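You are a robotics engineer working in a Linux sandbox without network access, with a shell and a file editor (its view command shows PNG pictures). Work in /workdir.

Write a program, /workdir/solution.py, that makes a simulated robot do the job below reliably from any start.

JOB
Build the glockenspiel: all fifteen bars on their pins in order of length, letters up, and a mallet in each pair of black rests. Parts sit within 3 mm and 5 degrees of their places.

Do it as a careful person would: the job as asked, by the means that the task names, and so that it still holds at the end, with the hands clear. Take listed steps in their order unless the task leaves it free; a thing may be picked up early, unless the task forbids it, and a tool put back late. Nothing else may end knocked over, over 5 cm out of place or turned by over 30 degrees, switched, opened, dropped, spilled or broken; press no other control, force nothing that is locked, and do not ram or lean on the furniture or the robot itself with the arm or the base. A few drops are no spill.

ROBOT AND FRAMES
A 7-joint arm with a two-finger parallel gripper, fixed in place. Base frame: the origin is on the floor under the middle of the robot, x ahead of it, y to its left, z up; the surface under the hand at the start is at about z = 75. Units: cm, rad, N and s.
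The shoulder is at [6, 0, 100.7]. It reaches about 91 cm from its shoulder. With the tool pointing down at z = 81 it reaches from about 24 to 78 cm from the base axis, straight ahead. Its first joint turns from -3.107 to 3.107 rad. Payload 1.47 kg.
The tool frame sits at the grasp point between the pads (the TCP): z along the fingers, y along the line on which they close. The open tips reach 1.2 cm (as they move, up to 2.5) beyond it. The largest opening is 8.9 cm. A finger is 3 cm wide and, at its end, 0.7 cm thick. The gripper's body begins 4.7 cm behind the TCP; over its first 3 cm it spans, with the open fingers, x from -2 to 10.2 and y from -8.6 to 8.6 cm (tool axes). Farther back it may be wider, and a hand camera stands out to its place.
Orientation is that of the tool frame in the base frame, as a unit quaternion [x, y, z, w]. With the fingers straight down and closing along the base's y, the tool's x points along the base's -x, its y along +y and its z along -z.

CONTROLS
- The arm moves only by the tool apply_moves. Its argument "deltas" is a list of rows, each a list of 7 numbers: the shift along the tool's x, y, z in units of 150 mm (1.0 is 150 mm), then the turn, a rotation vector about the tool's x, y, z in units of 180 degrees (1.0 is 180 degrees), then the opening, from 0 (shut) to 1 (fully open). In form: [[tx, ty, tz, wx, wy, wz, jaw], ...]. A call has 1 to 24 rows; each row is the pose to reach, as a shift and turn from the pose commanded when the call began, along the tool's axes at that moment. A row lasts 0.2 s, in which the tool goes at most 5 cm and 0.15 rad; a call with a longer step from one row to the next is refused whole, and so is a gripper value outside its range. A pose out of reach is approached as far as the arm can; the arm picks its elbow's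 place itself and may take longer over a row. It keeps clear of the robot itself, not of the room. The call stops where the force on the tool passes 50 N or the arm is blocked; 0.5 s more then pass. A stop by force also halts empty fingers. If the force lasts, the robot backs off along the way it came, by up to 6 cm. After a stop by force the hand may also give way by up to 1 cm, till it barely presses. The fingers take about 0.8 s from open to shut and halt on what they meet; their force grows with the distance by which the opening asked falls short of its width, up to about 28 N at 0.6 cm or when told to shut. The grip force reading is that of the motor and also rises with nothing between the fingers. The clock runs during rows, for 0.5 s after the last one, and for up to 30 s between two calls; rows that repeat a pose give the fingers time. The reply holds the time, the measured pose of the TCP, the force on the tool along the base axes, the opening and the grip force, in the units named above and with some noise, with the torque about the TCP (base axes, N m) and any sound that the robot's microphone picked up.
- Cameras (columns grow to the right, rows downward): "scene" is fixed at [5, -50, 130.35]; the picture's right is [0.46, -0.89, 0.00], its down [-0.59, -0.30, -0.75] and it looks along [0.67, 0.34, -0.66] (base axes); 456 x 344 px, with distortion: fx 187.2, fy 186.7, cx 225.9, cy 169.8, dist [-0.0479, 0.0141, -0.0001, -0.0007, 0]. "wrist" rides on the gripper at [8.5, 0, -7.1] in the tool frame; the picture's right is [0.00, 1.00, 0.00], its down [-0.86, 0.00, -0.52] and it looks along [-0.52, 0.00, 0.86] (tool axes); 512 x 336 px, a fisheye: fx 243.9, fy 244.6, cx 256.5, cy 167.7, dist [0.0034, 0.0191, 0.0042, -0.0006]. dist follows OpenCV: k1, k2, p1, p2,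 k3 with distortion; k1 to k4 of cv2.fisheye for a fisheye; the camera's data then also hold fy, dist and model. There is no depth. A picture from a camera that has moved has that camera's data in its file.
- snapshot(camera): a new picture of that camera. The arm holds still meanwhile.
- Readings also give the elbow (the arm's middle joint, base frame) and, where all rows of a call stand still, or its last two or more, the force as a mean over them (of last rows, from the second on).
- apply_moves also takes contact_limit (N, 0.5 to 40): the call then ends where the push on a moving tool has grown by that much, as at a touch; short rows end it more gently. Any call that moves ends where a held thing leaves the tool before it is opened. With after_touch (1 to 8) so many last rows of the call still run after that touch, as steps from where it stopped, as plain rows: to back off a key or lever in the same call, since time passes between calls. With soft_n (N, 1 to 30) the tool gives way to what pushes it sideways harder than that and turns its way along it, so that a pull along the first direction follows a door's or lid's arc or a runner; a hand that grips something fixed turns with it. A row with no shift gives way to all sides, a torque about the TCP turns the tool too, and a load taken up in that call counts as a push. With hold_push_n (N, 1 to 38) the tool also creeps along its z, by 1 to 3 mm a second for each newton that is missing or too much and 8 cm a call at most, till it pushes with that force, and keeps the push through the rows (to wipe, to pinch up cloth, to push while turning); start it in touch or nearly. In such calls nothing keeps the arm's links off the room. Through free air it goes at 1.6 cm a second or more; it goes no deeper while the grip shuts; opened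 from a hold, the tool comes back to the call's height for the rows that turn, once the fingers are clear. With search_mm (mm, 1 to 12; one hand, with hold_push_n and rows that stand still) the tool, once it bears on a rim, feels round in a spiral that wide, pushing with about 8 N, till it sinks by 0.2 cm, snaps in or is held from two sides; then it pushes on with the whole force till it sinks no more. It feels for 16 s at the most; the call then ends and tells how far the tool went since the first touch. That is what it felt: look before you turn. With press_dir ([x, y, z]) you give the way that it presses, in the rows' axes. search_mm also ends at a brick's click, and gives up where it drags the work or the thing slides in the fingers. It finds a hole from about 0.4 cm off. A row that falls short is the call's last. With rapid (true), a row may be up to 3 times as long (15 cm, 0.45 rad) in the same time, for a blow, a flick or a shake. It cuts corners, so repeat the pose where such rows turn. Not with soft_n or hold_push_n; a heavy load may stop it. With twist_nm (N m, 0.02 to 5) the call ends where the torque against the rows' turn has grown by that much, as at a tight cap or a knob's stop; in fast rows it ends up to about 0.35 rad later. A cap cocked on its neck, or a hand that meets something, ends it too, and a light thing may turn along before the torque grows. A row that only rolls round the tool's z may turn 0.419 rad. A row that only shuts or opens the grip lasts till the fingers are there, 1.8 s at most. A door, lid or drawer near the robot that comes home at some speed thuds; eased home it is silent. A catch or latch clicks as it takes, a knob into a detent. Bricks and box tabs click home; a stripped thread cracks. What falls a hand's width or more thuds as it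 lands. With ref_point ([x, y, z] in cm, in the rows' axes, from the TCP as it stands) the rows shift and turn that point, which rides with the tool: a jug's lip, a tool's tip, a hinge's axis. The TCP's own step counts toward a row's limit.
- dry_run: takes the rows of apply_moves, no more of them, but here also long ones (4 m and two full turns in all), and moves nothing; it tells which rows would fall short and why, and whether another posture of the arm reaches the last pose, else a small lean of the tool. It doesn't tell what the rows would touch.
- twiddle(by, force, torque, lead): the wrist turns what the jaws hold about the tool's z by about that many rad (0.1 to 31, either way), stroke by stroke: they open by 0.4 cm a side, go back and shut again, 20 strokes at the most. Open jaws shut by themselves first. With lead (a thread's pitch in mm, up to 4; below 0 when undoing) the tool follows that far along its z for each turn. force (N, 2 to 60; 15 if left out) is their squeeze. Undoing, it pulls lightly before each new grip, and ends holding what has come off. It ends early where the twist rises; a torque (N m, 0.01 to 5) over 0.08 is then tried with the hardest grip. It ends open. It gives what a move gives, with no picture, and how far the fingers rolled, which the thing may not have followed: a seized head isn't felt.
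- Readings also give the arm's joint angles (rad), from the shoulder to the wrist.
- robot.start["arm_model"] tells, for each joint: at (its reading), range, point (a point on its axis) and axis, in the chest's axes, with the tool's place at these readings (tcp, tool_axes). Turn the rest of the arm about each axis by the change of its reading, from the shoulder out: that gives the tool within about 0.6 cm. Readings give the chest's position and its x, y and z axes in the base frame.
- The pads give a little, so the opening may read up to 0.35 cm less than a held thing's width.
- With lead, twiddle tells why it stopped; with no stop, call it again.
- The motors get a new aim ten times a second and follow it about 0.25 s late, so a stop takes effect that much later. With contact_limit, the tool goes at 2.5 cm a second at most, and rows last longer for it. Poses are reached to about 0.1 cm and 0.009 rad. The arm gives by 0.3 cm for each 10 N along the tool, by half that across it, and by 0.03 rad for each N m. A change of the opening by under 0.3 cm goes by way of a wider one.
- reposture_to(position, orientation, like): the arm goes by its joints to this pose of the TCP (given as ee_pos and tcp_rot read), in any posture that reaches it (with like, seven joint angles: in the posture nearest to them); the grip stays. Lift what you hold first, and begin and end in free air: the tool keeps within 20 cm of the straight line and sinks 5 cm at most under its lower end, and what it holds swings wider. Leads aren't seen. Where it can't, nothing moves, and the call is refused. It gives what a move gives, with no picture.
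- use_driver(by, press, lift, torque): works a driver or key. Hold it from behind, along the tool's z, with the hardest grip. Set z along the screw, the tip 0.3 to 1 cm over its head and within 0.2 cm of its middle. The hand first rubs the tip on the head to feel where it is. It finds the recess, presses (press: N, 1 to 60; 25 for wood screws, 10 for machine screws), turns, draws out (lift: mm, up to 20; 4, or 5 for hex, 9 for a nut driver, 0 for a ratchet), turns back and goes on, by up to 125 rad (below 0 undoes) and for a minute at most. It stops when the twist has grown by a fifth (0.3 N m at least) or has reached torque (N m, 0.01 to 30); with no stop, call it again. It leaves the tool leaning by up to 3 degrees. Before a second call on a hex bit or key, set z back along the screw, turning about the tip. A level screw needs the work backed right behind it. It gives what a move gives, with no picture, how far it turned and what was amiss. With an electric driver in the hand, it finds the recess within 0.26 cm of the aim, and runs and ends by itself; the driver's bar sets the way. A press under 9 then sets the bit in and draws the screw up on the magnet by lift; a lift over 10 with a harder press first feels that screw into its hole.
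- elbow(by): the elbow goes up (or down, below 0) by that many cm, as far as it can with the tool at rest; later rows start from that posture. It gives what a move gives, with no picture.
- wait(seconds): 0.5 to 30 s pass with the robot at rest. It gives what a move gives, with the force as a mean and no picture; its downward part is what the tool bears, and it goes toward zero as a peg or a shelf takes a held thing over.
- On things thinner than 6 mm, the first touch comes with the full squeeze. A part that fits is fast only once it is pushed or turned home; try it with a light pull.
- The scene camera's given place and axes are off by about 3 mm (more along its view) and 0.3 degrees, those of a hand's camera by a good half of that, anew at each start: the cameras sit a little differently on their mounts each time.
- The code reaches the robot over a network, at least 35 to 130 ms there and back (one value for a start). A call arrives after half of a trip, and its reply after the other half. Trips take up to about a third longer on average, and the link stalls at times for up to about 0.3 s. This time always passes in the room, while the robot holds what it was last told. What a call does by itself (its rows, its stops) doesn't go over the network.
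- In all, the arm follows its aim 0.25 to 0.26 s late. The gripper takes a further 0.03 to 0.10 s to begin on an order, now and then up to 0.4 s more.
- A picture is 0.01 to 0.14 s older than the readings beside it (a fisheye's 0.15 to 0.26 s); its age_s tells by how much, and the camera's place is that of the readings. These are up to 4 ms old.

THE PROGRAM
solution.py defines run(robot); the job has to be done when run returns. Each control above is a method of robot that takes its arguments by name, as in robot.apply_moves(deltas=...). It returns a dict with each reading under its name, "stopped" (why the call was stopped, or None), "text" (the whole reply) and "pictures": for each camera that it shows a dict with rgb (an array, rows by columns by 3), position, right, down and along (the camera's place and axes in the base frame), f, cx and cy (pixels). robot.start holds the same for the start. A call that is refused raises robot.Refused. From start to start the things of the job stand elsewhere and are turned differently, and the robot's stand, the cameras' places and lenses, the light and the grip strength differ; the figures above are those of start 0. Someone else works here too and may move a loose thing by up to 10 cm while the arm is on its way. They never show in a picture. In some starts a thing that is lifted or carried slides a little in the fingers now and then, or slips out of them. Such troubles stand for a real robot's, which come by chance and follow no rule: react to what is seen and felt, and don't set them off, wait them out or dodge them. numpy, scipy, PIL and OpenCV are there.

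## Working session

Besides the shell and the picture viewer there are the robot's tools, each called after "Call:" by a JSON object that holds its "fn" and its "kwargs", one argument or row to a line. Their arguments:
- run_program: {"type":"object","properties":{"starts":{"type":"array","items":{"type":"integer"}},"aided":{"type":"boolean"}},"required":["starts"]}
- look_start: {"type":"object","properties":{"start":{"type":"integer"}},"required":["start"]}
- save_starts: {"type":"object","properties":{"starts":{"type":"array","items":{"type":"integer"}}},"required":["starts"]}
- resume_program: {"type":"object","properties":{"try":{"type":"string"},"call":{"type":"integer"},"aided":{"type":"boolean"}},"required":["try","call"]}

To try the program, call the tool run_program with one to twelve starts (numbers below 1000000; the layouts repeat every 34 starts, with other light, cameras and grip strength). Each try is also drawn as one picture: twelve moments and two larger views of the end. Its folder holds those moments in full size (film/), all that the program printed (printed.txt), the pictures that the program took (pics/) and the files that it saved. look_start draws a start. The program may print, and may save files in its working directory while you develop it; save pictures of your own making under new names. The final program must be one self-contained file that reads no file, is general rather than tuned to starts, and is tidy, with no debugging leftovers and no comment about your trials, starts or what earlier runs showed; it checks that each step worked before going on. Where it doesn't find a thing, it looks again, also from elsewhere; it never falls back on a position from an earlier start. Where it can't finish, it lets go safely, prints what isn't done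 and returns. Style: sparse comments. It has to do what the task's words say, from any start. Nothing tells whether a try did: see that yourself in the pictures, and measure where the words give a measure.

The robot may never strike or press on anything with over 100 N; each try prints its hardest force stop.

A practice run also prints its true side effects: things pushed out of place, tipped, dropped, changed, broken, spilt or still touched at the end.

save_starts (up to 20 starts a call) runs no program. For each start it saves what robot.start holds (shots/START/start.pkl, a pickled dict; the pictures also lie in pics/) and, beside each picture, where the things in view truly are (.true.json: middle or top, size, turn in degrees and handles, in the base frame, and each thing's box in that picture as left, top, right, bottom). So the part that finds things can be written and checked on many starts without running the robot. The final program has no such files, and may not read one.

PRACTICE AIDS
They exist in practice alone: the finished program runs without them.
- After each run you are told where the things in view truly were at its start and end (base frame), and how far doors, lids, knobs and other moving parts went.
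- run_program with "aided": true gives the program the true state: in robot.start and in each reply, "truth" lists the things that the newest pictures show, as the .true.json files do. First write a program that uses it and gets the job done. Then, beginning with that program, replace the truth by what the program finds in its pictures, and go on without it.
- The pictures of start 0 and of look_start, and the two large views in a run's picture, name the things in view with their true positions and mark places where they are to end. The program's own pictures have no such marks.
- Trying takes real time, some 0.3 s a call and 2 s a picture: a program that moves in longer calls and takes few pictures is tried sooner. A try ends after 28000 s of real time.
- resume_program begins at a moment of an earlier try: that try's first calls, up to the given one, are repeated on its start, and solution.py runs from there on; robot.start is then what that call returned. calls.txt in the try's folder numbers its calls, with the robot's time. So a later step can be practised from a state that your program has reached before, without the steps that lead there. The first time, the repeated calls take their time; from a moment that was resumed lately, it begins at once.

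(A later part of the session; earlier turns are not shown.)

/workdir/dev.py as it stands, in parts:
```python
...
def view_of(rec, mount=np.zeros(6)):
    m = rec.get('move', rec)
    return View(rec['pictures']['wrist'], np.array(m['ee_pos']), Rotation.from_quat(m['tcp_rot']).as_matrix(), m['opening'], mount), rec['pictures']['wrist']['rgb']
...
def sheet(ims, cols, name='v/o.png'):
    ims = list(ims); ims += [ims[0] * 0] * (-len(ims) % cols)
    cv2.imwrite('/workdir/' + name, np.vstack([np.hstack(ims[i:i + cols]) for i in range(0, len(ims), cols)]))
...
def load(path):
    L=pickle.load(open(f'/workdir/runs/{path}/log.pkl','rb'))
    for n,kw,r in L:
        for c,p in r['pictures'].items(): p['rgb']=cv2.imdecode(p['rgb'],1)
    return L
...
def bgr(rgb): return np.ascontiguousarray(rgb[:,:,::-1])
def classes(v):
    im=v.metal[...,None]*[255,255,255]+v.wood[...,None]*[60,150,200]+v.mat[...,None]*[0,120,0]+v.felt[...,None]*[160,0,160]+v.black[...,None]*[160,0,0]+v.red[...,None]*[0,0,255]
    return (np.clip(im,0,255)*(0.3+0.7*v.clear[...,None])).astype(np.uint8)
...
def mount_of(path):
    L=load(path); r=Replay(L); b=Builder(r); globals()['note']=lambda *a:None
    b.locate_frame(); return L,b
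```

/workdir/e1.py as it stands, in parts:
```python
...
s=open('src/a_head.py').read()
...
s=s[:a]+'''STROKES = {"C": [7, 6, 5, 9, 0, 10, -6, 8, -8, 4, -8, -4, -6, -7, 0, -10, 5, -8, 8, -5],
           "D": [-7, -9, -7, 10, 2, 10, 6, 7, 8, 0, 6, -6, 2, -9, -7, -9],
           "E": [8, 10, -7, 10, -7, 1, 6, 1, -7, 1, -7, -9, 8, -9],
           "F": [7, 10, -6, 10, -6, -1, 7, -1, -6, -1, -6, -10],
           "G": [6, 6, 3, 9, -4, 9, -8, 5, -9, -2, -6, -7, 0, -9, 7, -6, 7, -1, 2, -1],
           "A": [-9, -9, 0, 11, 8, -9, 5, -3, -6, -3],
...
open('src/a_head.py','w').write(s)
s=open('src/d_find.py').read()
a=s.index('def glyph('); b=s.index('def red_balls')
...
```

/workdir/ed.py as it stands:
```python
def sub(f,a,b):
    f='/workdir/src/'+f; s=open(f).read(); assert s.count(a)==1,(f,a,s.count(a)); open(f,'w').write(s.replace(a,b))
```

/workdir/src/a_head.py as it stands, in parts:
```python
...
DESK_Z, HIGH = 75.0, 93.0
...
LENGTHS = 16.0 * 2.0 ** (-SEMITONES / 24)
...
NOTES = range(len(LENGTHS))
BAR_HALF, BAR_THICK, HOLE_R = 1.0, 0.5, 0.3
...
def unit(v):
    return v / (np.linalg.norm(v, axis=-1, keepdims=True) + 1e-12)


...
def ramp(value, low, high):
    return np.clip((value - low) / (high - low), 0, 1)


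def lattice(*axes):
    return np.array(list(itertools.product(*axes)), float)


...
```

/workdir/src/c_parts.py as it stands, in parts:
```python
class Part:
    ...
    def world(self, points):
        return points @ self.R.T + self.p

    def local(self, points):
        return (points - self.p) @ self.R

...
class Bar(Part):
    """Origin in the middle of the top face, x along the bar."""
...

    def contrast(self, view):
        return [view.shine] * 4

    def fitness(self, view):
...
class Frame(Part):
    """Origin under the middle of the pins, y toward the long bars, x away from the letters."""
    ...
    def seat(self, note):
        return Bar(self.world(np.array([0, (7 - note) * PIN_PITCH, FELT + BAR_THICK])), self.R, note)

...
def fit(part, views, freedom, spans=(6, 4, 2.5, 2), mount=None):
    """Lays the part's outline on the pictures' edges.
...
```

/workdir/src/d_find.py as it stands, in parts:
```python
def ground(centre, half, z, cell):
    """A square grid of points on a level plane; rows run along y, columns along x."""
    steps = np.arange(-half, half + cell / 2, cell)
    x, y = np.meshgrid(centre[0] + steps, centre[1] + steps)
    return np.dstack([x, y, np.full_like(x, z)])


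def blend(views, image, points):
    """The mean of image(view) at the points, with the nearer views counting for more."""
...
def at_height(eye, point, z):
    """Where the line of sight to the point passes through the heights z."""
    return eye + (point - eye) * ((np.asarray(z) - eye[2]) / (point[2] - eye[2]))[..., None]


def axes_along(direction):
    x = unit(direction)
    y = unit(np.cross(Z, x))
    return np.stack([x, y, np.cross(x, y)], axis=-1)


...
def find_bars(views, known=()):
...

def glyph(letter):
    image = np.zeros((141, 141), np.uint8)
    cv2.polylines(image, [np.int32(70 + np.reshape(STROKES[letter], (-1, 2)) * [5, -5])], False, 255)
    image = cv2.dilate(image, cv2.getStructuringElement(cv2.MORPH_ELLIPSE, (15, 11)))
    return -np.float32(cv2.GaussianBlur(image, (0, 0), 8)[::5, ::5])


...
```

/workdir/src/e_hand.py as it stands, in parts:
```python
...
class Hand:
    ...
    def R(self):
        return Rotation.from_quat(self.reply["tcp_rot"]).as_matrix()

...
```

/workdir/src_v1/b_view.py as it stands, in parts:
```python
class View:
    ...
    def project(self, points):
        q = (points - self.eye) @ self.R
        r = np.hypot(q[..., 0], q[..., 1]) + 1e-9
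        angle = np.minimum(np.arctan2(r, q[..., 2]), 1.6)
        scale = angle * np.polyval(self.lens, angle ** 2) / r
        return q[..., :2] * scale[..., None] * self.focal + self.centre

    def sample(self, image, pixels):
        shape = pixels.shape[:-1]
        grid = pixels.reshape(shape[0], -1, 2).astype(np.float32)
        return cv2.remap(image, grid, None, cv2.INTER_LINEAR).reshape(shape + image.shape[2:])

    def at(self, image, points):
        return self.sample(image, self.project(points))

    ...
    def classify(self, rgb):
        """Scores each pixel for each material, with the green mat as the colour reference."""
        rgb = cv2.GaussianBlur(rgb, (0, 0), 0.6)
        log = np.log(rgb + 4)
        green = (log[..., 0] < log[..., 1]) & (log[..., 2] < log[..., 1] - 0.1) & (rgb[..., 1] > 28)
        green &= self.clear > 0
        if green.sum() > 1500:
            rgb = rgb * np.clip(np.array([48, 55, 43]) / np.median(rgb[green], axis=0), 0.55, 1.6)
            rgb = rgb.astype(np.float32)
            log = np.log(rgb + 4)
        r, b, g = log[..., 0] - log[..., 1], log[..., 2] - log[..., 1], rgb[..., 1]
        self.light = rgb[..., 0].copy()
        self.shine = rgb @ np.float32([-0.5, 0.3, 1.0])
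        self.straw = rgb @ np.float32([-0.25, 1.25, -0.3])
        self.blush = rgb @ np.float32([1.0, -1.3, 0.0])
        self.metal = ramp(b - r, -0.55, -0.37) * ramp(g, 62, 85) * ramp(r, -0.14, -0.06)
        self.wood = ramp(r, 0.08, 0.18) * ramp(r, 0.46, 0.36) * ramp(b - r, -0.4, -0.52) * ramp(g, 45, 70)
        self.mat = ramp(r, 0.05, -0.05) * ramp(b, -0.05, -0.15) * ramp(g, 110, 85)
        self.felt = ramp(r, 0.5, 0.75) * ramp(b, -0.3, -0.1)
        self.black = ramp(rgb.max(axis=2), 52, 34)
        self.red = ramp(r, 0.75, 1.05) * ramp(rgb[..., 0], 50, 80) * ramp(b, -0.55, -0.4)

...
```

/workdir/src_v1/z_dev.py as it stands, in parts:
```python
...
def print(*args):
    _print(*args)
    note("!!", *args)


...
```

View /workdir/v/o.png

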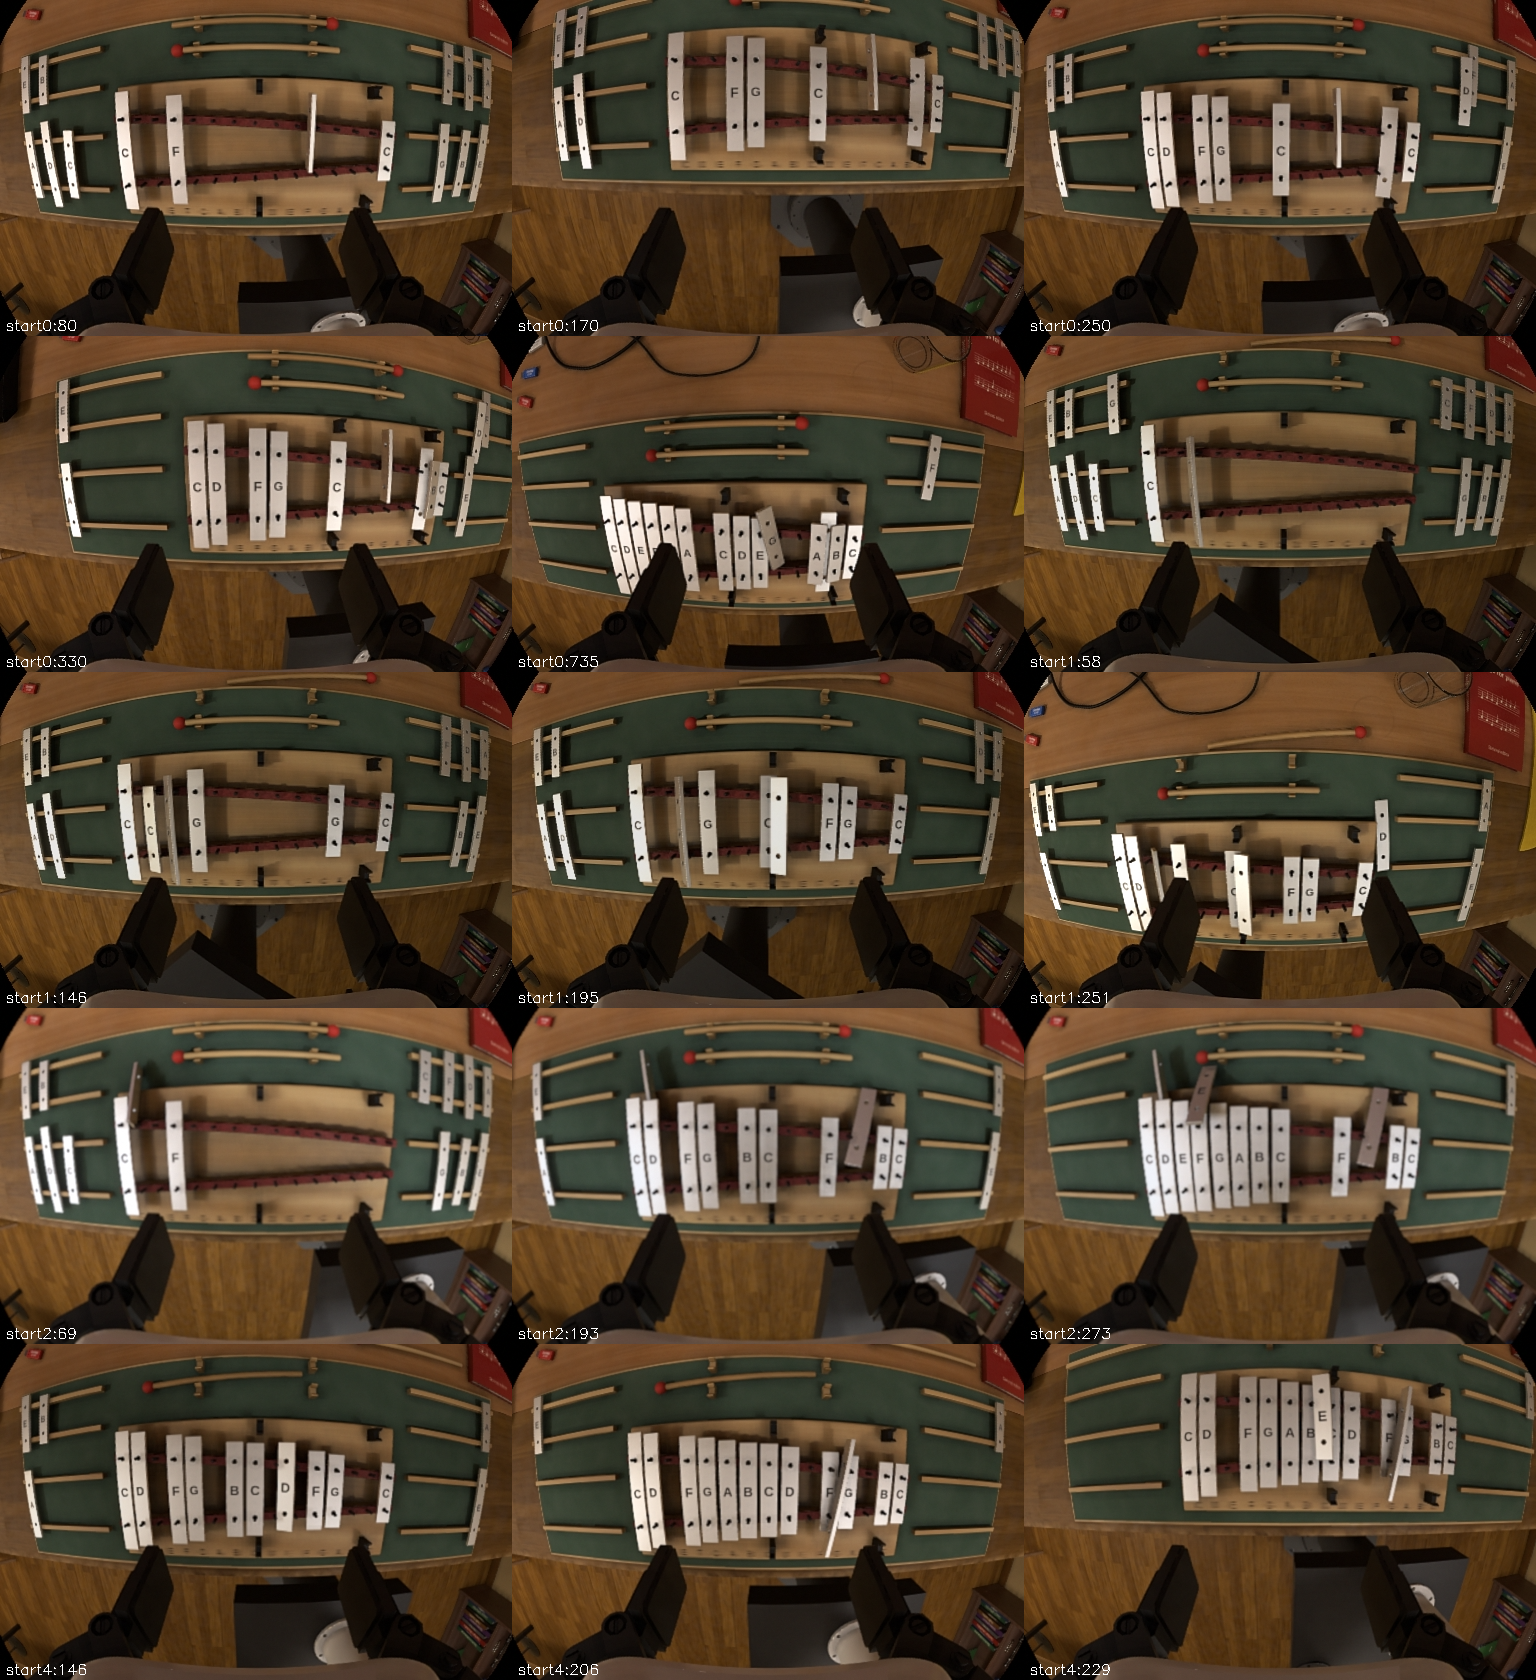

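```bash
cd /workdir; cat > t24.py <<'E'
import glob,re,numpy as np
np.set_printoptions(precision=2,suppress=True,linewidth=200)
A=lambda l:[np.array(x.split(),float) for x in re.findall(r'\[([-\d. enan]*?)\]',l)]
for d in sorted(glob.glob('runs/01[2-4]_start*')):
    N=open(d+'/notes.txt').read().splitlines(); out=[]
    for l in N:
        if '  in hand' in l:
            a=A(l)
            if len(a)>1 and abs(a[0]-a[1]).max()>.3: out.append(('hand',l.split()[0],a[0],a[1]))
        if '  inspect' in l:
            a=A(l)
            if abs(a[1][:2]).max()>.7: out.append(('moved',l.split()[0],a[1]))
        if 'correction' in l:
            a=A(l)
            if abs(a[1]).max()>.035: out.append(('rot',l.split()[0],a[1]))
        if ' mallet [' in l:
            a=A(l)
            if abs(a[2]).max()>.6: out.append(('mallet',l.split()[0],a[2]))
    print(d[5:],*out)
E
python t24.py; sed -n '/^ 19[89] /,/^ 22[0-9] .*survey/p' runs/015_start0/notes.txt | grep -v -E "seat|rested" | cut -c1-200 | head; grep -E "^ 2(2|3)[0-9] " runs/015_start0/notes.txt | grep -v -E "seat|rested" | cut -c1-150 | head -8
```

```text
012_start36 ('hand', '99', array([ 0.26, -0.  ,  1.77]), array([0.21, 0.05, 2.09]))
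012_start38
012_start41 ('rot', '240', array([-0.  ,  0.05,  0.  ])) ('mallet', '270', array([-11.28,  -7.3 ,  -1.65]))
012_start51 ('mallet', '226', array([-1.44, -8.98, -1.59]))
013_start35
013_start37
013_start39
013_start40 ('hand', '92', array([ 0.04, -0.  ,  1.66]), array([0.05, 0.02, 1.96])) ('mallet', '265', array([-2.03, -5.41, -0.91])) ('hand', '284', array([ 7.  , -0.  ,  2.34]), array([ 6.95, -0.08,  3.19])) ('rot', '284', array([ 0.12, -0.  ,  0.  ]))
013_start43
013_start44
013_start45 ('hand', '97', array([ 0.01, -0.  ,  1.74]), array([-0.07,  0.07,  2.12]))
013_start48 ('hand', '263', array([5.02, 0.  , 2.  ]), array([4.97, 0.05, 1.38])) ('rot', '263', array([ 0.12, -0.  , -0.  ])) ('hand', '316', array([4.99, 0.1 , 2.44]), array([5.25, 0.08, 3.83]))
013_start49
013_start50
014_start42
014_start46
014_start47
014_start52
014_start53
014_start71 ('mallet', '261', array([-0.02,  0.91, -0.08]))
 198 survey [46.39 17.93 75.86] [0.94 0.97] [0, 3, 4, 7, 14] {} [ 1.05  8.04 13.08  2.03  4.87 12.09  9.02  3.84  6.45 10.07] [(array([59.4 , 28.03, 77.58]), array([13.02, 10.1 ,  1.73])), (array([63.
 200   inspect [44.18 53.15 77.62] [ 0.   -0.02  0.03] 1.05 [1. 1. 1. 1.]
 200   read 1 [0.96 0.86] 0.21
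 200 bar 1.00 0 [44.16 53.15 77.6 ] 0.04 [1. 1. 1. 1.] 272.60
 203   gripped 2.00 [-0.    0.02  0.05]
 204 !! Setback: stopped in row 11: the held thing left the tool; the commanded pose is now the measured one
 208   unwound [-0.03 -0.04 -0.06] [0.667, -0.199, 0.014, 2.082, 0.003, 1.257, -0.003]
 222 survey [46.38 17.96 75.86] [0.9  0.98] [0, 3, 4, 7, 14] {} [ 1.04  7.98 13.12  2.1   5.09 11.94  9.08  6.11  9.99] [(array([59.39, 28.05, 77.5 ]), array([13.03, 10.08,  1.65])), (array([63.08,  7
 222 survey [46.38 17.96 75.86] [0.9  0.98] [0, 3, 4, 7, 14] {} [ 1.04  7.98 13.12  2.1   5.09 11.94  9.08  6.11  9.99] [(array([59.39, 28.05, 77.5 ])
 224   inspect [45.48 41.87 77.6 ] [ 0.03 -0.05  0.02] 1.05 [1. 1. 1. 1.]
 224   read 1 [0.97 0.87] 0.23
 224 bar 1.00 0 [45.46 41.87 77.58] 0.02 [1. 1. 1. 1.] 308.70
 227   gripped 2.02 [ 0.06 -0.01  0.03]
 229   in hand 1.00 [-0.06 -0.    1.75] [-0.1   0.03  1.76] [1. 1. 1. 1.] 0.00 0.00
 229   frame [ 0.01 -0.    0.  ] [0.92 0.9 ]
 229   correction [-0.01  0.03  0.01] [ 0.   -0.01  0.  ] [ 0.08 -0.01 -0.03]
```

```bash
cd /workdir; cat > t25.py <<'E'
# gathers the survey view sets of runs, with frame, seated bars and mount
from dev import *
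import dev,re
out=[]
for d in sorted(glob.glob(f'runs/{sys.argv[1]}_start*')):
    name=d.split('/')[1]; N=open(d+'/notes.txt').read().splitlines()
    L,b=mount_of(name)
    for l in N:
        if l.split()[1]=='survey':
            i=int(l.split()[0]); idx=[k for k in range(i+1) if L[k][0]=='snapshot']
            # the last seven high views
            hi=[k for k in idx if L[k][2]['pictures']['wrist']['position'][2]>104][-7:]
            recs=[]
            for k in hi:
                last=[x for _,_,x in L[:k] if 'ee_pos' in x][-1]
                recs.append({'pictures':L[k][2]['pictures'],'move':{q:last[q] for q in('ee_pos','tcp_rot','opening')}})
            seated=eval(re.search(r'\] (\[[\d, ]*\]) \{',l).group(1))
            p=np.array(re.search(r'\[(.*?)\]',l).group(1).split(),float)
            out.append(dict(run=name,i=i,recs=recs,mount=b.hand.mount.copy(),p=p,R=b.frame.R,seated=seated))
pickle.dump(out,open(f'surv{sys.argv[1]}.pkl','wb')); print(len(out))
E
python t25.py 015
cat > sv.py <<'E'
from dev import *
def surveys(run): return {(e['run'][9:],e['i']):e for e in pickle.load(open(f'/workdir/surv{run}.pkl','rb'))}
def open_survey(e):
    V=[]
    for r in e['recs']:
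        v,rgb=view_of(r,e['mount']); v.rgb=rgb; V.append(v)
    F=fit(Frame(e['p'],e['R']),V,[.5,.5,0,0,0,.03,0],(6,4,2.5,2))
    return V,F
def top(v,F,im,z=80.3,k=9,hx=17,hy=28):
    x,y=np.meshgrid(np.arange(hx,-hx+4,-1/k),np.arange(hy,-hy,-1/k),indexing='ij')
    return v.at(im,F.world(np.dstack([x,y,0*x+z-F.p[2]])))
E
cat > t26.py <<'E'
from sv import *
S=surveys('015'); ims=[]
for key in [('0',176),('1',82),('1',257),('2',302),('4',258)]:
    V,F=open_survey(S[key]); v=min(V,key=lambda v:np.linalg.norm(v.eye-F.p))
    ims+=[top(v,F,bgr(v.rgb)),top(v,F,classes(v)),top(v,F,np.dstack([np.uint8(np.clip(v.shine*1.3,0,255))]*3))]
sheet(ims,3)
E
python t26.py
```

```text
62
```

View /workdir/v/o.png

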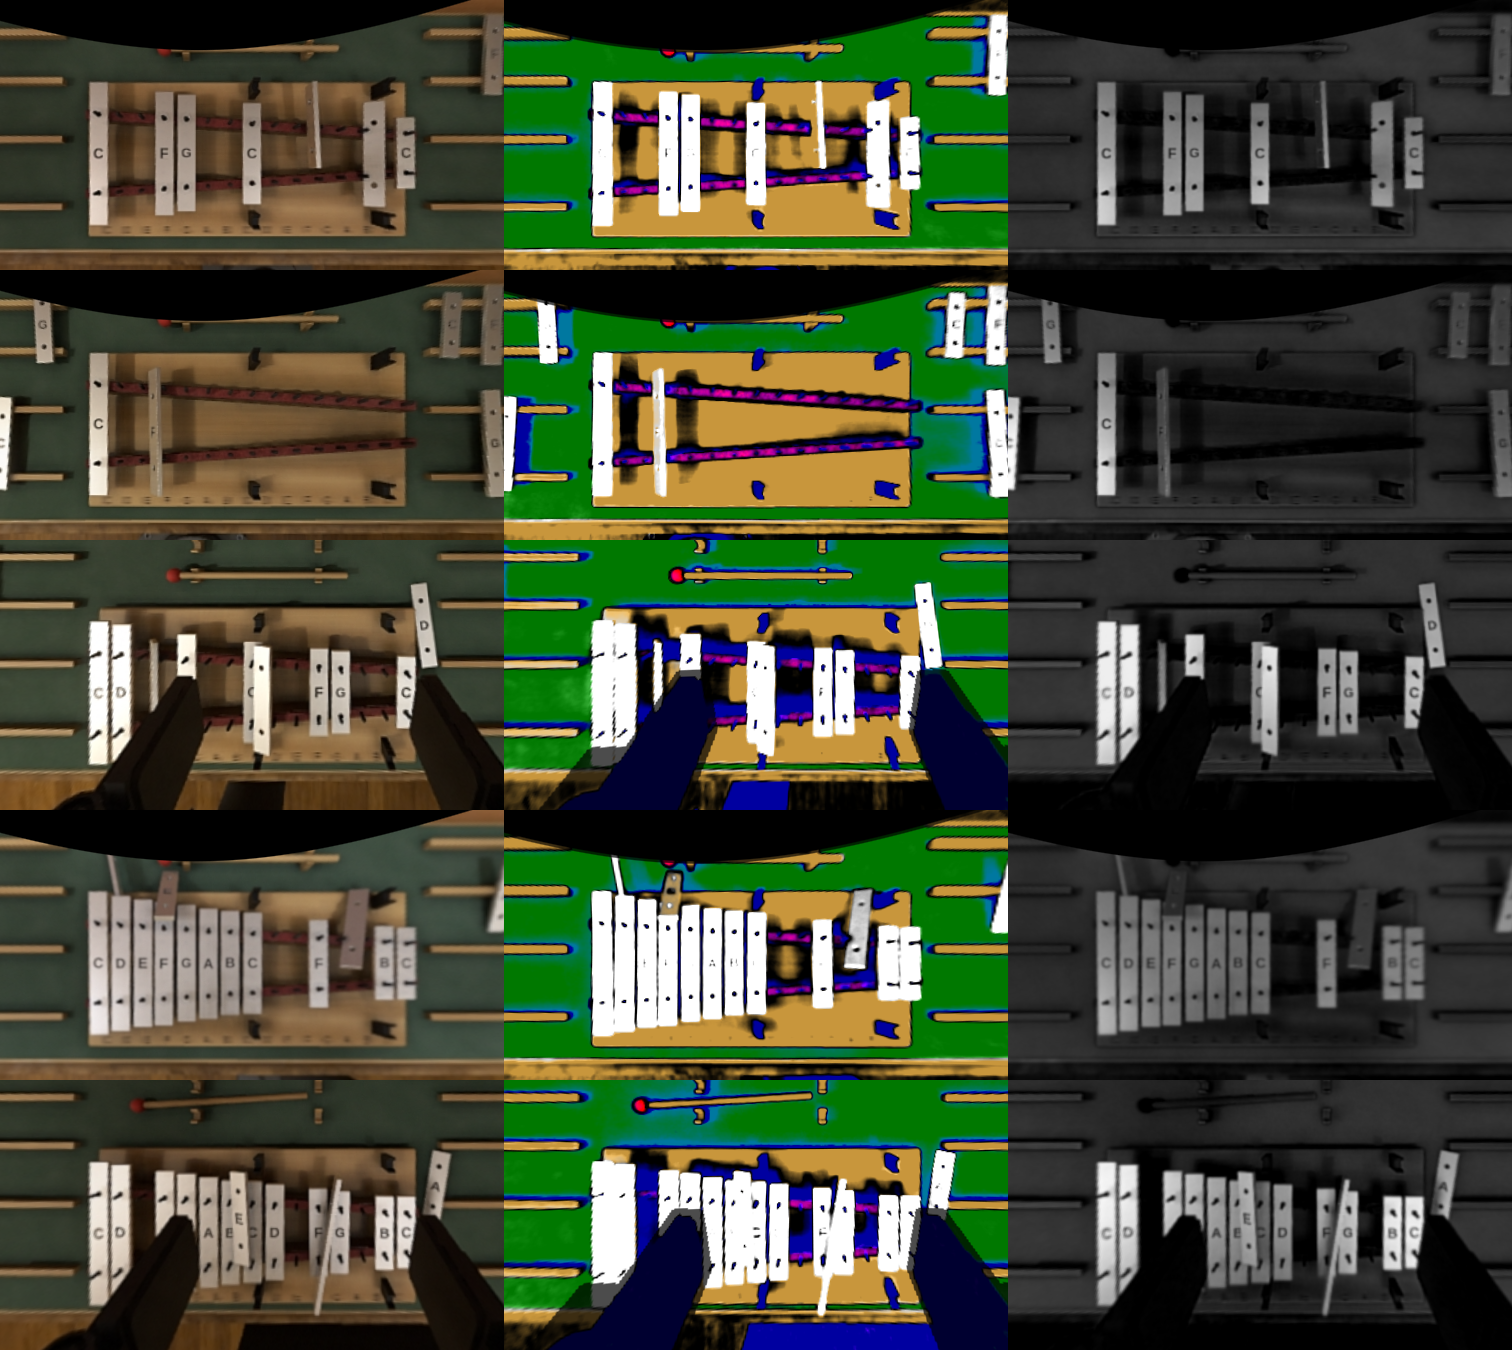

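```bash
cd /workdir; python -c "
import cv2; print(cv2.__version__, hasattr(cv2,'createLineSegmentDetector')); cv2.createLineSegmentDetector()"
cp -r src src_v2
cat > e2.py <<'E'
from ed import sub
sub('b_view.py','''        self.wood = ''','''        self.dull_metal = ramp(b - r, -0.7, -0.52) * ramp(g, 52, 66) * ramp(r, -0.1, -0.04)
        self.wood = ''')
sub('d_find.py','''def glyph(letter):''','''def edge_strength(view, fresh, points, inward):
    """How much the points look like an edge of metal that no known bar accounts for."""
    inside, outside = view.project(points + 0.2 * inward), view.project(points - 0.2 * inward)
    step = ramp(view.sample(view.shine, inside) - view.sample(view.shine, outside), 3, 16)
    return step * view.sample(view.dull_metal, inside) * view.at(fresh, points)


def straight_edges(view, fresh):
    """The ends of such edges in one picture, with the metal on their left."""
    grid = ground(view.eye, view.eye[2] - DESK_Z, DESK_Z + 3, 0.15)
    lines = cv2.createLineSegmentDetector().detect(np.uint8(np.clip(1.3 * view.at(view.shine, grid), 0, 255)))[0]
    for line in [] if lines is None else lines.reshape(-1, 2, 2):
        a, b = grid[0, 0] + 0.15 * np.c_[line, [0, 0]]
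        for a, b in ((a, b), (b, a)) if np.linalg.norm(b - a) > 3 else ():
            if edge_strength(view, fresh, np.linspace(a, b, 12), unit(np.cross(Z, b - a))).mean() > 0.45:
                yield a, b


def raise_stray(a, b, eye, masked):
    """Finds the heights of an edge's ends, then the face's other edge and its length; gives a score and the bar."""
    def strength(points, inward):
        seen = sum(view.at(view.clear, points) for view, _ in masked)
        return sum(edge_strength(view, fresh, points, inward) for view, fresh in masked) / np.maximum(seen, 2.5)

    heights = DESK_Z + np.arange(0.5, 9, 0.25)
    pairs = lattice(heights, heights)
    lines = np.linspace(at_height(eye, a, pairs[:, 0]), at_height(eye, b, pairs[:, 1]), 12, axis=1)
    axes = axes_along(lines[:, -1] - lines[:, 0])
    k = (strength(lines, axes[:, None, :, 1]).mean(axis=1) - 0.1 * np.abs(axes[:, 2, 0])).argmax()
    (x, y, z), middle = axes[k].T, lines[k].mean(axis=0)
    faces = np.array([width * (np.cos(roll) * y + np.sin(roll) * z)
                      for width, roll in lattice((BAR_THICK + 0.1, 2 * BAR_HALF + 0.1), np.linspace(-1.1, 1.1, 23))])
    face = faces[strength(lines[k] + faces[:, None], -y).mean(axis=1).argmax()]
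    edge = middle + np.arange(-15, 15, 0.2)[:, None] * x
    sides = np.array([strength(edge, y), strength(edge + face, -y)])
    gain = np.r_[0, np.cumsum(sides.mean(axis=0) - 0.25)]
    first, last = gain[:76].argmin(), 76 + gain[76:].argmax()
    length = 0.2 * (last - first)
    bar = Bar(edge[first:last].mean(axis=0) + face / 2, axes[k], np.interp(-length, -LENGTHS, NOTES))
    means = sides[:, first:last].mean(axis=1)
    return (means.mean() * min(length, 8) / 8 if 4.5 < length < 18 and means.min() > 0.2 else 0), bar


def find_strays(views, known):
    """Bars that lie on edge, aslant or across others. Each is given by the face that is uppermost."""
    masked, found = [], []
    for view in views:
        fresh = view.clear.copy()
        cv2.polylines(fresh, [np.int32(16 * view.project(bar.rim())) for bar in known], True, 0, 3, shift=4)
        masked.append((view, fresh))
    for view, fresh in masked:
        for a, b in straight_edges(view, fresh):
            close = sorted(masked, key=lambda entry: np.linalg.norm(entry[0].eye - (a + b) / 2))[:4]
            found.append(raise_stray(a, b, view.eye, close))
    strays = []
    for score, bar in sorted(found, key=lambda entry: -entry[0]):
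        if score > 0.4 and all((np.abs(other.local(bar.p)) > (other.half, 2, 3)).any() for other in strays):
            bar.score = score
            strays.append(bar)
    return strays


def glyph(letter):''')
sub('c_parts.py','''    def contrast(self, view):
        return [view.shine] * 4
''','''    def rim(self):
        side = np.linspace(-1, 1, 9)[:, None] * self.half * X + BAR_HALF * Y
        return self.world(np.vstack([side, -side]))

    def contrast(self, view):
        return [view.shine] * 4
''')
E
python e2.py
cat > t27.py <<'E'
from sv import *
import time
S=surveys(sys.argv[1]); ims=[]
keys=[(a.split(':')[0],int(a.split(':')[1])) for a in sys.argv[2:]] or list(S)
for key in keys:
    e=S[key]; V,F=open_survey(e)
    seated=set().union(*[x['seated'] for k,x in S.items() if k[0]==key[0] and k[1]<=key[1] and k[1]==key[1]])
    known=[F.seat(n) for n in seated]; loose=find_bars(V,known); t=time.time()
    st=find_strays(V,known+loose); t=time.time()-t
    st=[s for s in st if (np.abs(F.local(s.p))<(20,46,9)).all()]
    print(key,len(seated),len(loose),'%.1fs'%t,*[f'[{s.score:.2f} {F.local(s.p).round(1)} L{2*s.half:.1f} p{s.R[2,0]:.2f}]' for s in st])
    v=min(V,key=lambda v:np.linalg.norm(v.eye-F.p-5*F.R[:,0])); im=bgr(v.rgb)
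    for b,c in [(b,(0,255,0)) for b in loose]+[(s,(0,0,255)) for s in st]:
        cv2.polylines(im,[np.int32(16*v.project(b.world(np.linspace(-1,1,7)[:,None]*b.half*X)))],False,c,1,cv2.LINE_AA,shift=4)
    im=im[20:240].copy(); cv2.putText(im,str(key),(5,15),0,.5,(255,255,255),1); ims.append(im)
sheet(ims[:15],3)
E
python t27.py 015 0:86 0:176 0:256 0:336 0:741 1:82 1:152 1:201 1:257 1:700 2:75 2:302 4:212 4:258 4:30
```

```text
4.12.0 True
('0', 86) 3 11 2.2s [1.00 [ 2.2 -6.5  5.9] L9.4 p0.11] [0.52 [-12.1  35.    0.2] L16.0 p0.00] [0.52 [12.9  0.4  2.3] L16.0 p0.00] [0.46 [ -5.4 -43.7  -0.1] L14.2 p-0.03] [0.45 [-9.6 10.   1.7] L12.2 p0.00] [0.44 [-0.5 43.8  0. ] L12.6 p0.08] [0.43 [15.5 31.   0.6] L16.0 p0.00] [0.43 [ 9.4 28.3  1.5] L10.8 p0.02]
('0', 176) 5 9 1.7s [1.00 [ 2.9 -6.6  5.7] L9.4 p0.00] [0.56 [-3.3 43.6  0.2] L16.0 p0.00]
('0', 256) 6 8 2.0s [1.00 [ 3.  -6.6  5.7] L9.4 p0.00] [0.58 [12.9  0.6  2.1] L16.0 p0.00] [0.56 [ -5.9 -35.9   2.9] L15.4 p-0.68] [0.55 [ 1.8 31.2  1.1] L16.0 p-0.02] [0.52 [-9.8  5.7  1.5] L14.8 p0.03] [0.49 [-12.3  35.1  -0. ] L16.0 p0.00] [0.48 [-7.  33.1 -0.1] L15.4 p0.00] [0.47 [ -6.6 -33.1   0.8] L11.8 p0.00] [0.45 [-12.2 -34.8   0.2] L16.0 p0.00] [0.43 [ 9.4 28.4  1.4] L11.2 p0.00] [0.42 [15.5 28.5  0.4] L11.0 p0.00] [0.42 [ 0.9 -9.   2.5] L9.4 p0.79]
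('0', 336) 6 6 2.3s [1.00 [ 2.9 -6.6  5.7] L9.4 p0.00] [0.65 [ 10.5 -27.1   1.9] L9.2 p-0.06] [0.64 [ -6.5 -35.5   1.4] L16.0 p-0.10] [0.52 [-8.7  8.3  3.8] L16.0 p0.00] [0.51 [15.6 31.1  0.4] L16.0 p0.00] [0.50 [ -0.3 -14.8   3.9] L8.8 p0.00] [0.48 [  0.4 -14.3   7. ] L8.0 p0.00] [0.47 [12.8 -2.4  2.1] L16.0 p0.00] [0.41 [ 2.  34.6  1.7] L8.6 p0.03] [0.41 [ 9.1 26.7  2.4] L8.0 p0.03]
('0', 741) 11 2 2.0s [0.69 [  0.1 -11.9   3.8] L9.0 p0.00] [0.68 [10.1 24.6  6.7] L12.0 p0.95] [0.64 [15.3 31.8  1.4] L16.0 p0.00] [0.64 [ -6.2 -34.9   1.6] L16.0 p0.09] [0.60 [ 4.  24.6  6.6] L12.0 p0.90] [0.55 [12.9  1.2  1.8] L16.0 p-0.06] [0.49 [-6.  30.7  1.9] L16.0 p0.00] [0.48 [ 4.5 43.8 -0. ] L13.8 p0.06] [0.44 [-3.  24.6  6.5] L12.8 p0.82] [0.44 [18.2 34.1 -0.1] L15.6 p-0.04] [0.43 [  2.1 -31.5   1.5] L16.0 p0.00] [0.41 [  9.1 -25.7   1.3] L8.0 p0.05] [0.40 [  0.8 -12.8   6.8] L11.6 p0.04]
('1', 82) 1 13 1.8s [0.99 [-1.  10.9  4.7] L14.0 p0.00] [0.52 [-10.1  19.8   7. ] L8.0 p0.85] [0.48 [-9.1 10.1  4.7] L16.0 p0.00] [0.47 [-3.6 43.5  0.5] L16.0 p-0.05] [0.44 [ 9.4 30.1  1.5] L8.0 p-0.03] [0.41 [-9.7 -7.1  1.6] L11.0 p0.00]
('1', 152) 4 11 2.3s [0.52 [ 1.8 28.5  0.3] L11.2 p0.06] [0.52 [15.6 31.1  0.2] L16.0 p0.00] [0.51 [ 9.4 28.6  0.1] L11.2 p0.00] [0.46 [-9.7 -6.9  1.6] L11.2 p0.06] [0.45 [-6.5 30.9  1.4] L16.0 p0.00] [0.43 [ 0.6 43.4  0.3] L12.4 p-0.08] [0.43 [12.8  3.   2.2] L12.4 p0.00]
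('1', 201) 5 9 2.3s [0.70 [0.1 0.7 4.5] L11.6 p0.00] [0.50 [15.5 31.1  0.2] L16.0 p0.00] [0.48 [ 1.8 31.5  0.7] L16.0 p0.00] [0.47 [-10.3  -4.9   2.1] L15.6 p0.00] [0.45 [ -6.7 -33.8   0.5] L10.6 p0.00] [0.44 [-6.4 30.8  1.5] L16.0 p-0.05] [0.44 [ 9.3 30.9  1.4] L16.0 p0.02] [0.43 [-8.4  8.3  4.2] L16.0 p0.02]
('1', 257) 7 7 1.7s [0.70 [ 1.5 31.6  0.5] L16.0 p0.00] [0.67 [ 0.4 -1.   5.5] L11.0 p-0.03] [0.62 [15.2 31.1  1. ] L16.0 p0.00] [0.61 [ -6.6 -33.8   1.2] L10.6 p0.00] [0.61 [ 9.2 30.9  1.3] L16.0 p-0.02] [0.60 [ 4.6 25.2  8.2] L15.8 p0.89] [0.52 [-6.8 31.5  0.7] L16.0 p0.00] [0.49 [12.9  0.5  2.1] L16.0 p0.00] [0.41 [  1.9 -33.7   1. ] L11.6 p0.00] [0.41 [  9.  -27.6   0.9] L9.6 p0.00]
('1', 700) 11 2 1.9s [0.74 [-1.5 10.6  4.7] L14.2 p0.00] [0.71 [-7.5 39.7  0.7] L8.0 p0.00] [0.64 [-0.4 -1.2  5.1] L11.6 p0.00] [0.61 [-6.5  4.4  5.9] L14.0 p-0.57] [0.61 [ 3.7 24.6  6.7] L11.6 p0.91] [0.51 [-10.1   3.7   1.8] L11.0 p0.03] [0.51 [ -5.1 -30.9   1.5] L16.0 p0.00] [0.41 [  3.7 -35.    2.3] L8.0 p0.00] [0.40 [ 10.2 -26.7   1. ] L8.2 p-0.06]
('2', 75) 2 12 1.4s [0.70 [ 8.8 15.8  3.9] L9.4 p-0.43] [0.44 [15.7 26.2  5.7] L9.6 p0.00]
('2', 302) 11 2 1.0s [0.76 [11.2 16.   3.2] L8.0 p0.06] [0.47 [-6.5 38.6  1.2] L8.2 p0.00] [0.44 [8.9 9.6 3. ] L8.0 p-0.67] [0.43 [ -6.6 -37.5   1.2] L10.6 p0.00]
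('4', 212) 12 2 1.9s [0.59 [-3.4 -7.9  6.6] L9.4 p0.13] [0.57 [ 1.9 34.2  1.2] L16.0 p0.03] [0.54 [ -6.7 -34.9   0.6] L16.0 p0.04] [0.52 [-12.1  34.8   0.3] L16.0 p0.00] [0.50 [ -7.5 -43.9  -0.4] L9.8 p0.04] [0.44 [  1.9 -38.2   1.2] L9.2 p0.00] [0.44 [-8.6 -6.5  4. ] L11.0 p0.04]
('4', 258) 12 1 1.6s [0.62 [ -7.  -36.    0.5] L14.4 p0.00] [0.53 [ 9.7 24.8  4.3] L10.0 p0.97] [0.51 [  1.6 -37.3   0.5] L12.2 p0.00] [0.51 [1.9 1.2 5.2] L10.6 p0.00] [0.47 [15.1 28.2  1.2] L11.0 p0.04] [0.47 [ -3.1 -34.    6.6] L16.0 p0.00] [0.45 [-7.1 36.5  0. ] L15.8 p0.00] [0.43 [ 3.8 43.9 -0.2] L15.0 p0.06] [0.42 [ 0.7 -7.5  4.4] L8.0 p0.05] [0.40 [-5.4  2.6  7.3] L15.8 p-0.56] [0.40 [-5.  30.6  3.4] L16.0 p0.23]
('4', 30) 0 15 1.6s [0.49 [-11.8  34.5   0.8] L16.0 p0.00] [0.43 [-8.7 -7.7  3.8] L14.6 p0.00] [0.41 [-9.7  4.8  1.6] L13.0 p0.03]
```

View /workdir/v/o.png

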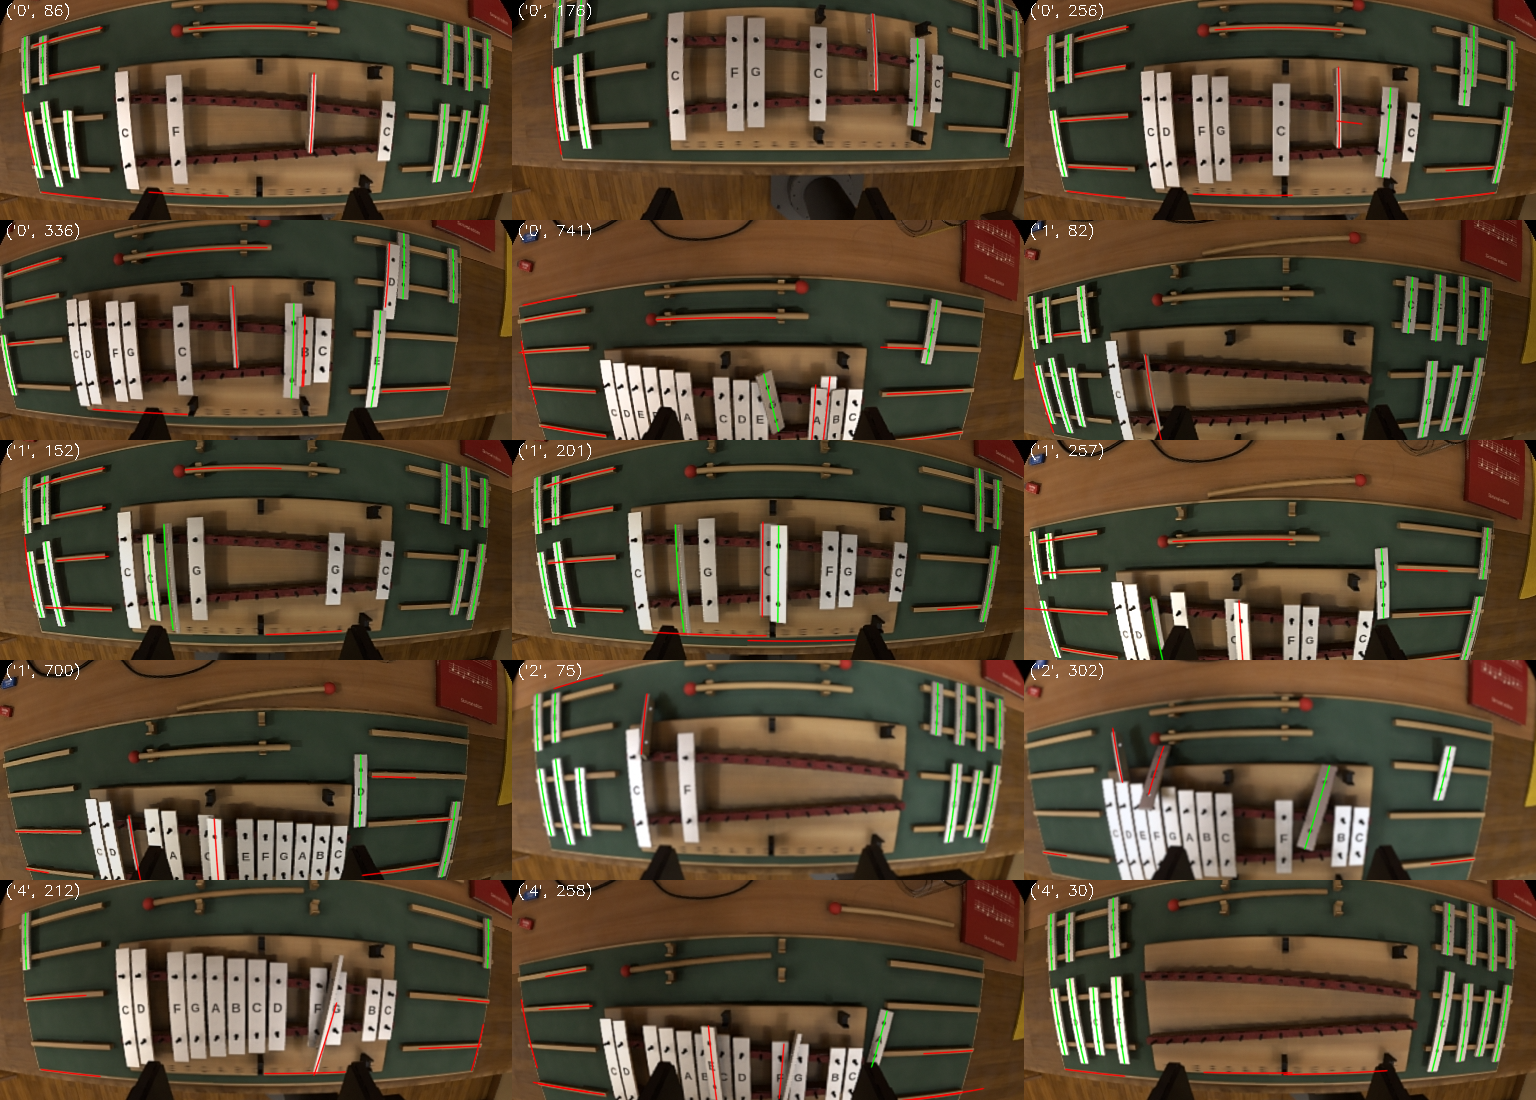

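```bash
cd /workdir; cat > t28.py <<'E'
from sv import *
S=surveys('015')
for key in [('0',86),('0',256),('0',741),('1',82),('1',257),('1',700),('2',75),('2',302),('2',354),('4',212),('4',258),('4',30)]:
    e=S[key]; V,F=open_survey(e)
    known=[F.seat(n) for n in e['seated']]; loose=find_bars(V,known)
    st=[s for s in find_strays(V,known+loose) if (np.abs(F.local(s.p))<(20,46,9)).all()]
    o=[]
    for s in st:
        c=sorted(V,key=lambda v:np.linalg.norm(v.eye-s.p))[:4]
        line=s.world(np.linspace(-.9,.9,15)[:,None]*s.half*X)
        o.append(f'{F.local(s.p).round().astype(int)}{s.score:.1f} m{blend(c,lambda v:v.metal,line).mean():.2f} d{blend(c,lambda v:v.dull_metal,line).mean():.2f}'.replace('  ',' ').replace('[ ','['))
    print(key,*o,sep=' | ')
E
python t28.py
```

```text
('0', 86) | [2 -6 6]1.0 m1.00 d1.00 | [-12 35  0]0.5 m0.31 d0.79 | [13 0 2]0.5 m0.01 d0.52 | [-5 -44  0]0.5 m0.44 d0.91 | [-10 10  2]0.5 m0.08 d0.76 | [0 44 0]0.4 m0.44 d0.92 | [15 31 1]0.4 m0.16 d0.54 | [9 28 2]0.4 m0.00 d0.42
('0', 256) | [3 -7 6]1.0 m1.00 d1.00 | [13 1 2]0.6 m0.01 d0.60 | [-6 -36  3]0.6 m0.10 d0.58 | [2 31 1]0.5 m0.03 d0.57 | [-10  6  2]0.5 m0.19 d0.87 | [-12 35  0]0.5 m0.27 d0.72 | [-7 33 0]0.5 m0.08 d0.49 | [-7 -33  1]0.5 m0.00 d0.42 | [-12 -35  0]0.5 m0.31 d0.88 | [9 28 1]0.4 m0.00 d0.39 | [16 29 0]0.4 m0.00 d0.36 | [1 -9 2]0.4 m0.29 d0.59
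('0', 741) | [0 -12  4]0.7 m0.92 d0.95 | [10 25 7]0.7 m0.01 d0.64 | [15 32 1]0.6 m0.05 d0.46 | [-6 -35  2]0.6 m0.06 d0.80 | [4 25 7]0.6 m0.07 d0.69 | [13 1 2]0.6 m0.02 d0.67 | [-6 31 2]0.5 m0.05 d0.43 | [5 44 0]0.5 m0.47 d0.93 | [-3 25 7]0.4 m0.07 d0.71 | [18 34 0]0.4 m0.12 d0.69 | [2 -31  1]0.4 m0.00 d0.50 | [9 -26  1]0.4 m0.12 d0.63 | [1 -13  7]0.4 m0.81 d0.89
('1', 82) | [-1 11 5]1.0 m0.90 d1.00 | [-10 20  7]0.5 m0.24 d0.74 | [-9 10 5]0.5 m0.15 d0.85 | [-4 43 0]0.5 m0.35 d0.78 | [9 30 1]0.4 m0.04 d0.68 | [-10 -7  2]0.4 m0.06 d0.63
('1', 257) | [2 32 0]0.7 m0.17 d0.65 | [0 -1 6]0.7 m0.94 d0.96 | [15 31 1]0.6 m0.24 d0.71 | [-7 -34  1]0.6 m0.06 d0.77 | [9 31 1]0.6 m0.21 d0.62 | [5 25 8]0.6 m0.08 d0.59 | [-7 32 1]0.5 m0.09 d0.45 | [13 0 2]0.5 m0.06 d0.67 | [2 -34  1]0.4 m0.00 d0.36 | [9 -28  1]0.4 m0.06 d0.73
('1', 700) | [-1 11 5]0.7 m0.86 d0.99 | [-8 40 1]0.7 m0.18 d0.81 | [0 -1 5]0.6 m1.00 d1.00 | [-7 4 6]0.6 m0.26 d0.91 | [4 25 7]0.6 m0.17 d0.77 | [-10  4  2]0.5 m0.01 d0.30 | [-5 -31  1]0.5 m0.02 d0.58 | [4 -35  2]0.4 m0.02 d0.36 | [10 -27  1]0.4 m0.02 d0.66
('2', 75) | [9 16 4]0.7 m0.80 d1.00 | [16 26 6]0.4 m0.03 d0.76
('2', 302) | [11 16 3]0.8 m0.93 d0.95 | [-6 39 1]0.5 m0.02 d0.52 | [9 10 3]0.4 m0.20 d0.82 | [-7 -37  1]0.4 m0.04 d0.69
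('2', 354) | [11 16 3]0.9 m0.94 d1.00 | [9 10 3]0.5 m0.15 d0.70 | [2 37 1]0.5 m0.01 d0.45 | [-6 -36  1]0.4 m0.02 d0.71
('4', 212) | [-3 -8 7]0.6 m0.96 d0.97 | [2 34 1]0.6 m0.03 d0.50 | [-7 -35  1]0.5 m0.02 d0.62 | [-12 35  0]0.5 m0.17 d0.82 | [-7 -44  0]0.5 m0.38 d0.95 | [2 -38  1]0.4 m0.00 d0.46 | [-9 -6 4]0.4 m0.11 d0.77
('4', 258) | [-7 -36  0]0.6 m0.07 d0.80 | [10 25 4]0.5 m0.00 d0.33 | [2 -37  1]0.5 m0.01 d0.60 | [2 1 5]0.5 m0.99 d0.99 | [15 28 1]0.5 m0.06 d0.58 | [-3 -34  7]0.5 m0.03 d0.71 | [-7 36 0]0.5 m0.03 d0.45 | [4 44 0]0.4 m0.37 d0.89 | [1 -8 4]0.4 m0.92 d0.93 | [-5 3 7]0.4 m0.10 d0.64 | [-5 31 3]0.4 m0.02 d0.34
('4', 30) | [-12 35  1]0.5 m0.21 d0.81 | [-9 -8 4]0.4 m0.12 d0.84 | [-10  5  2]0.4 m0.06 d0.70
```

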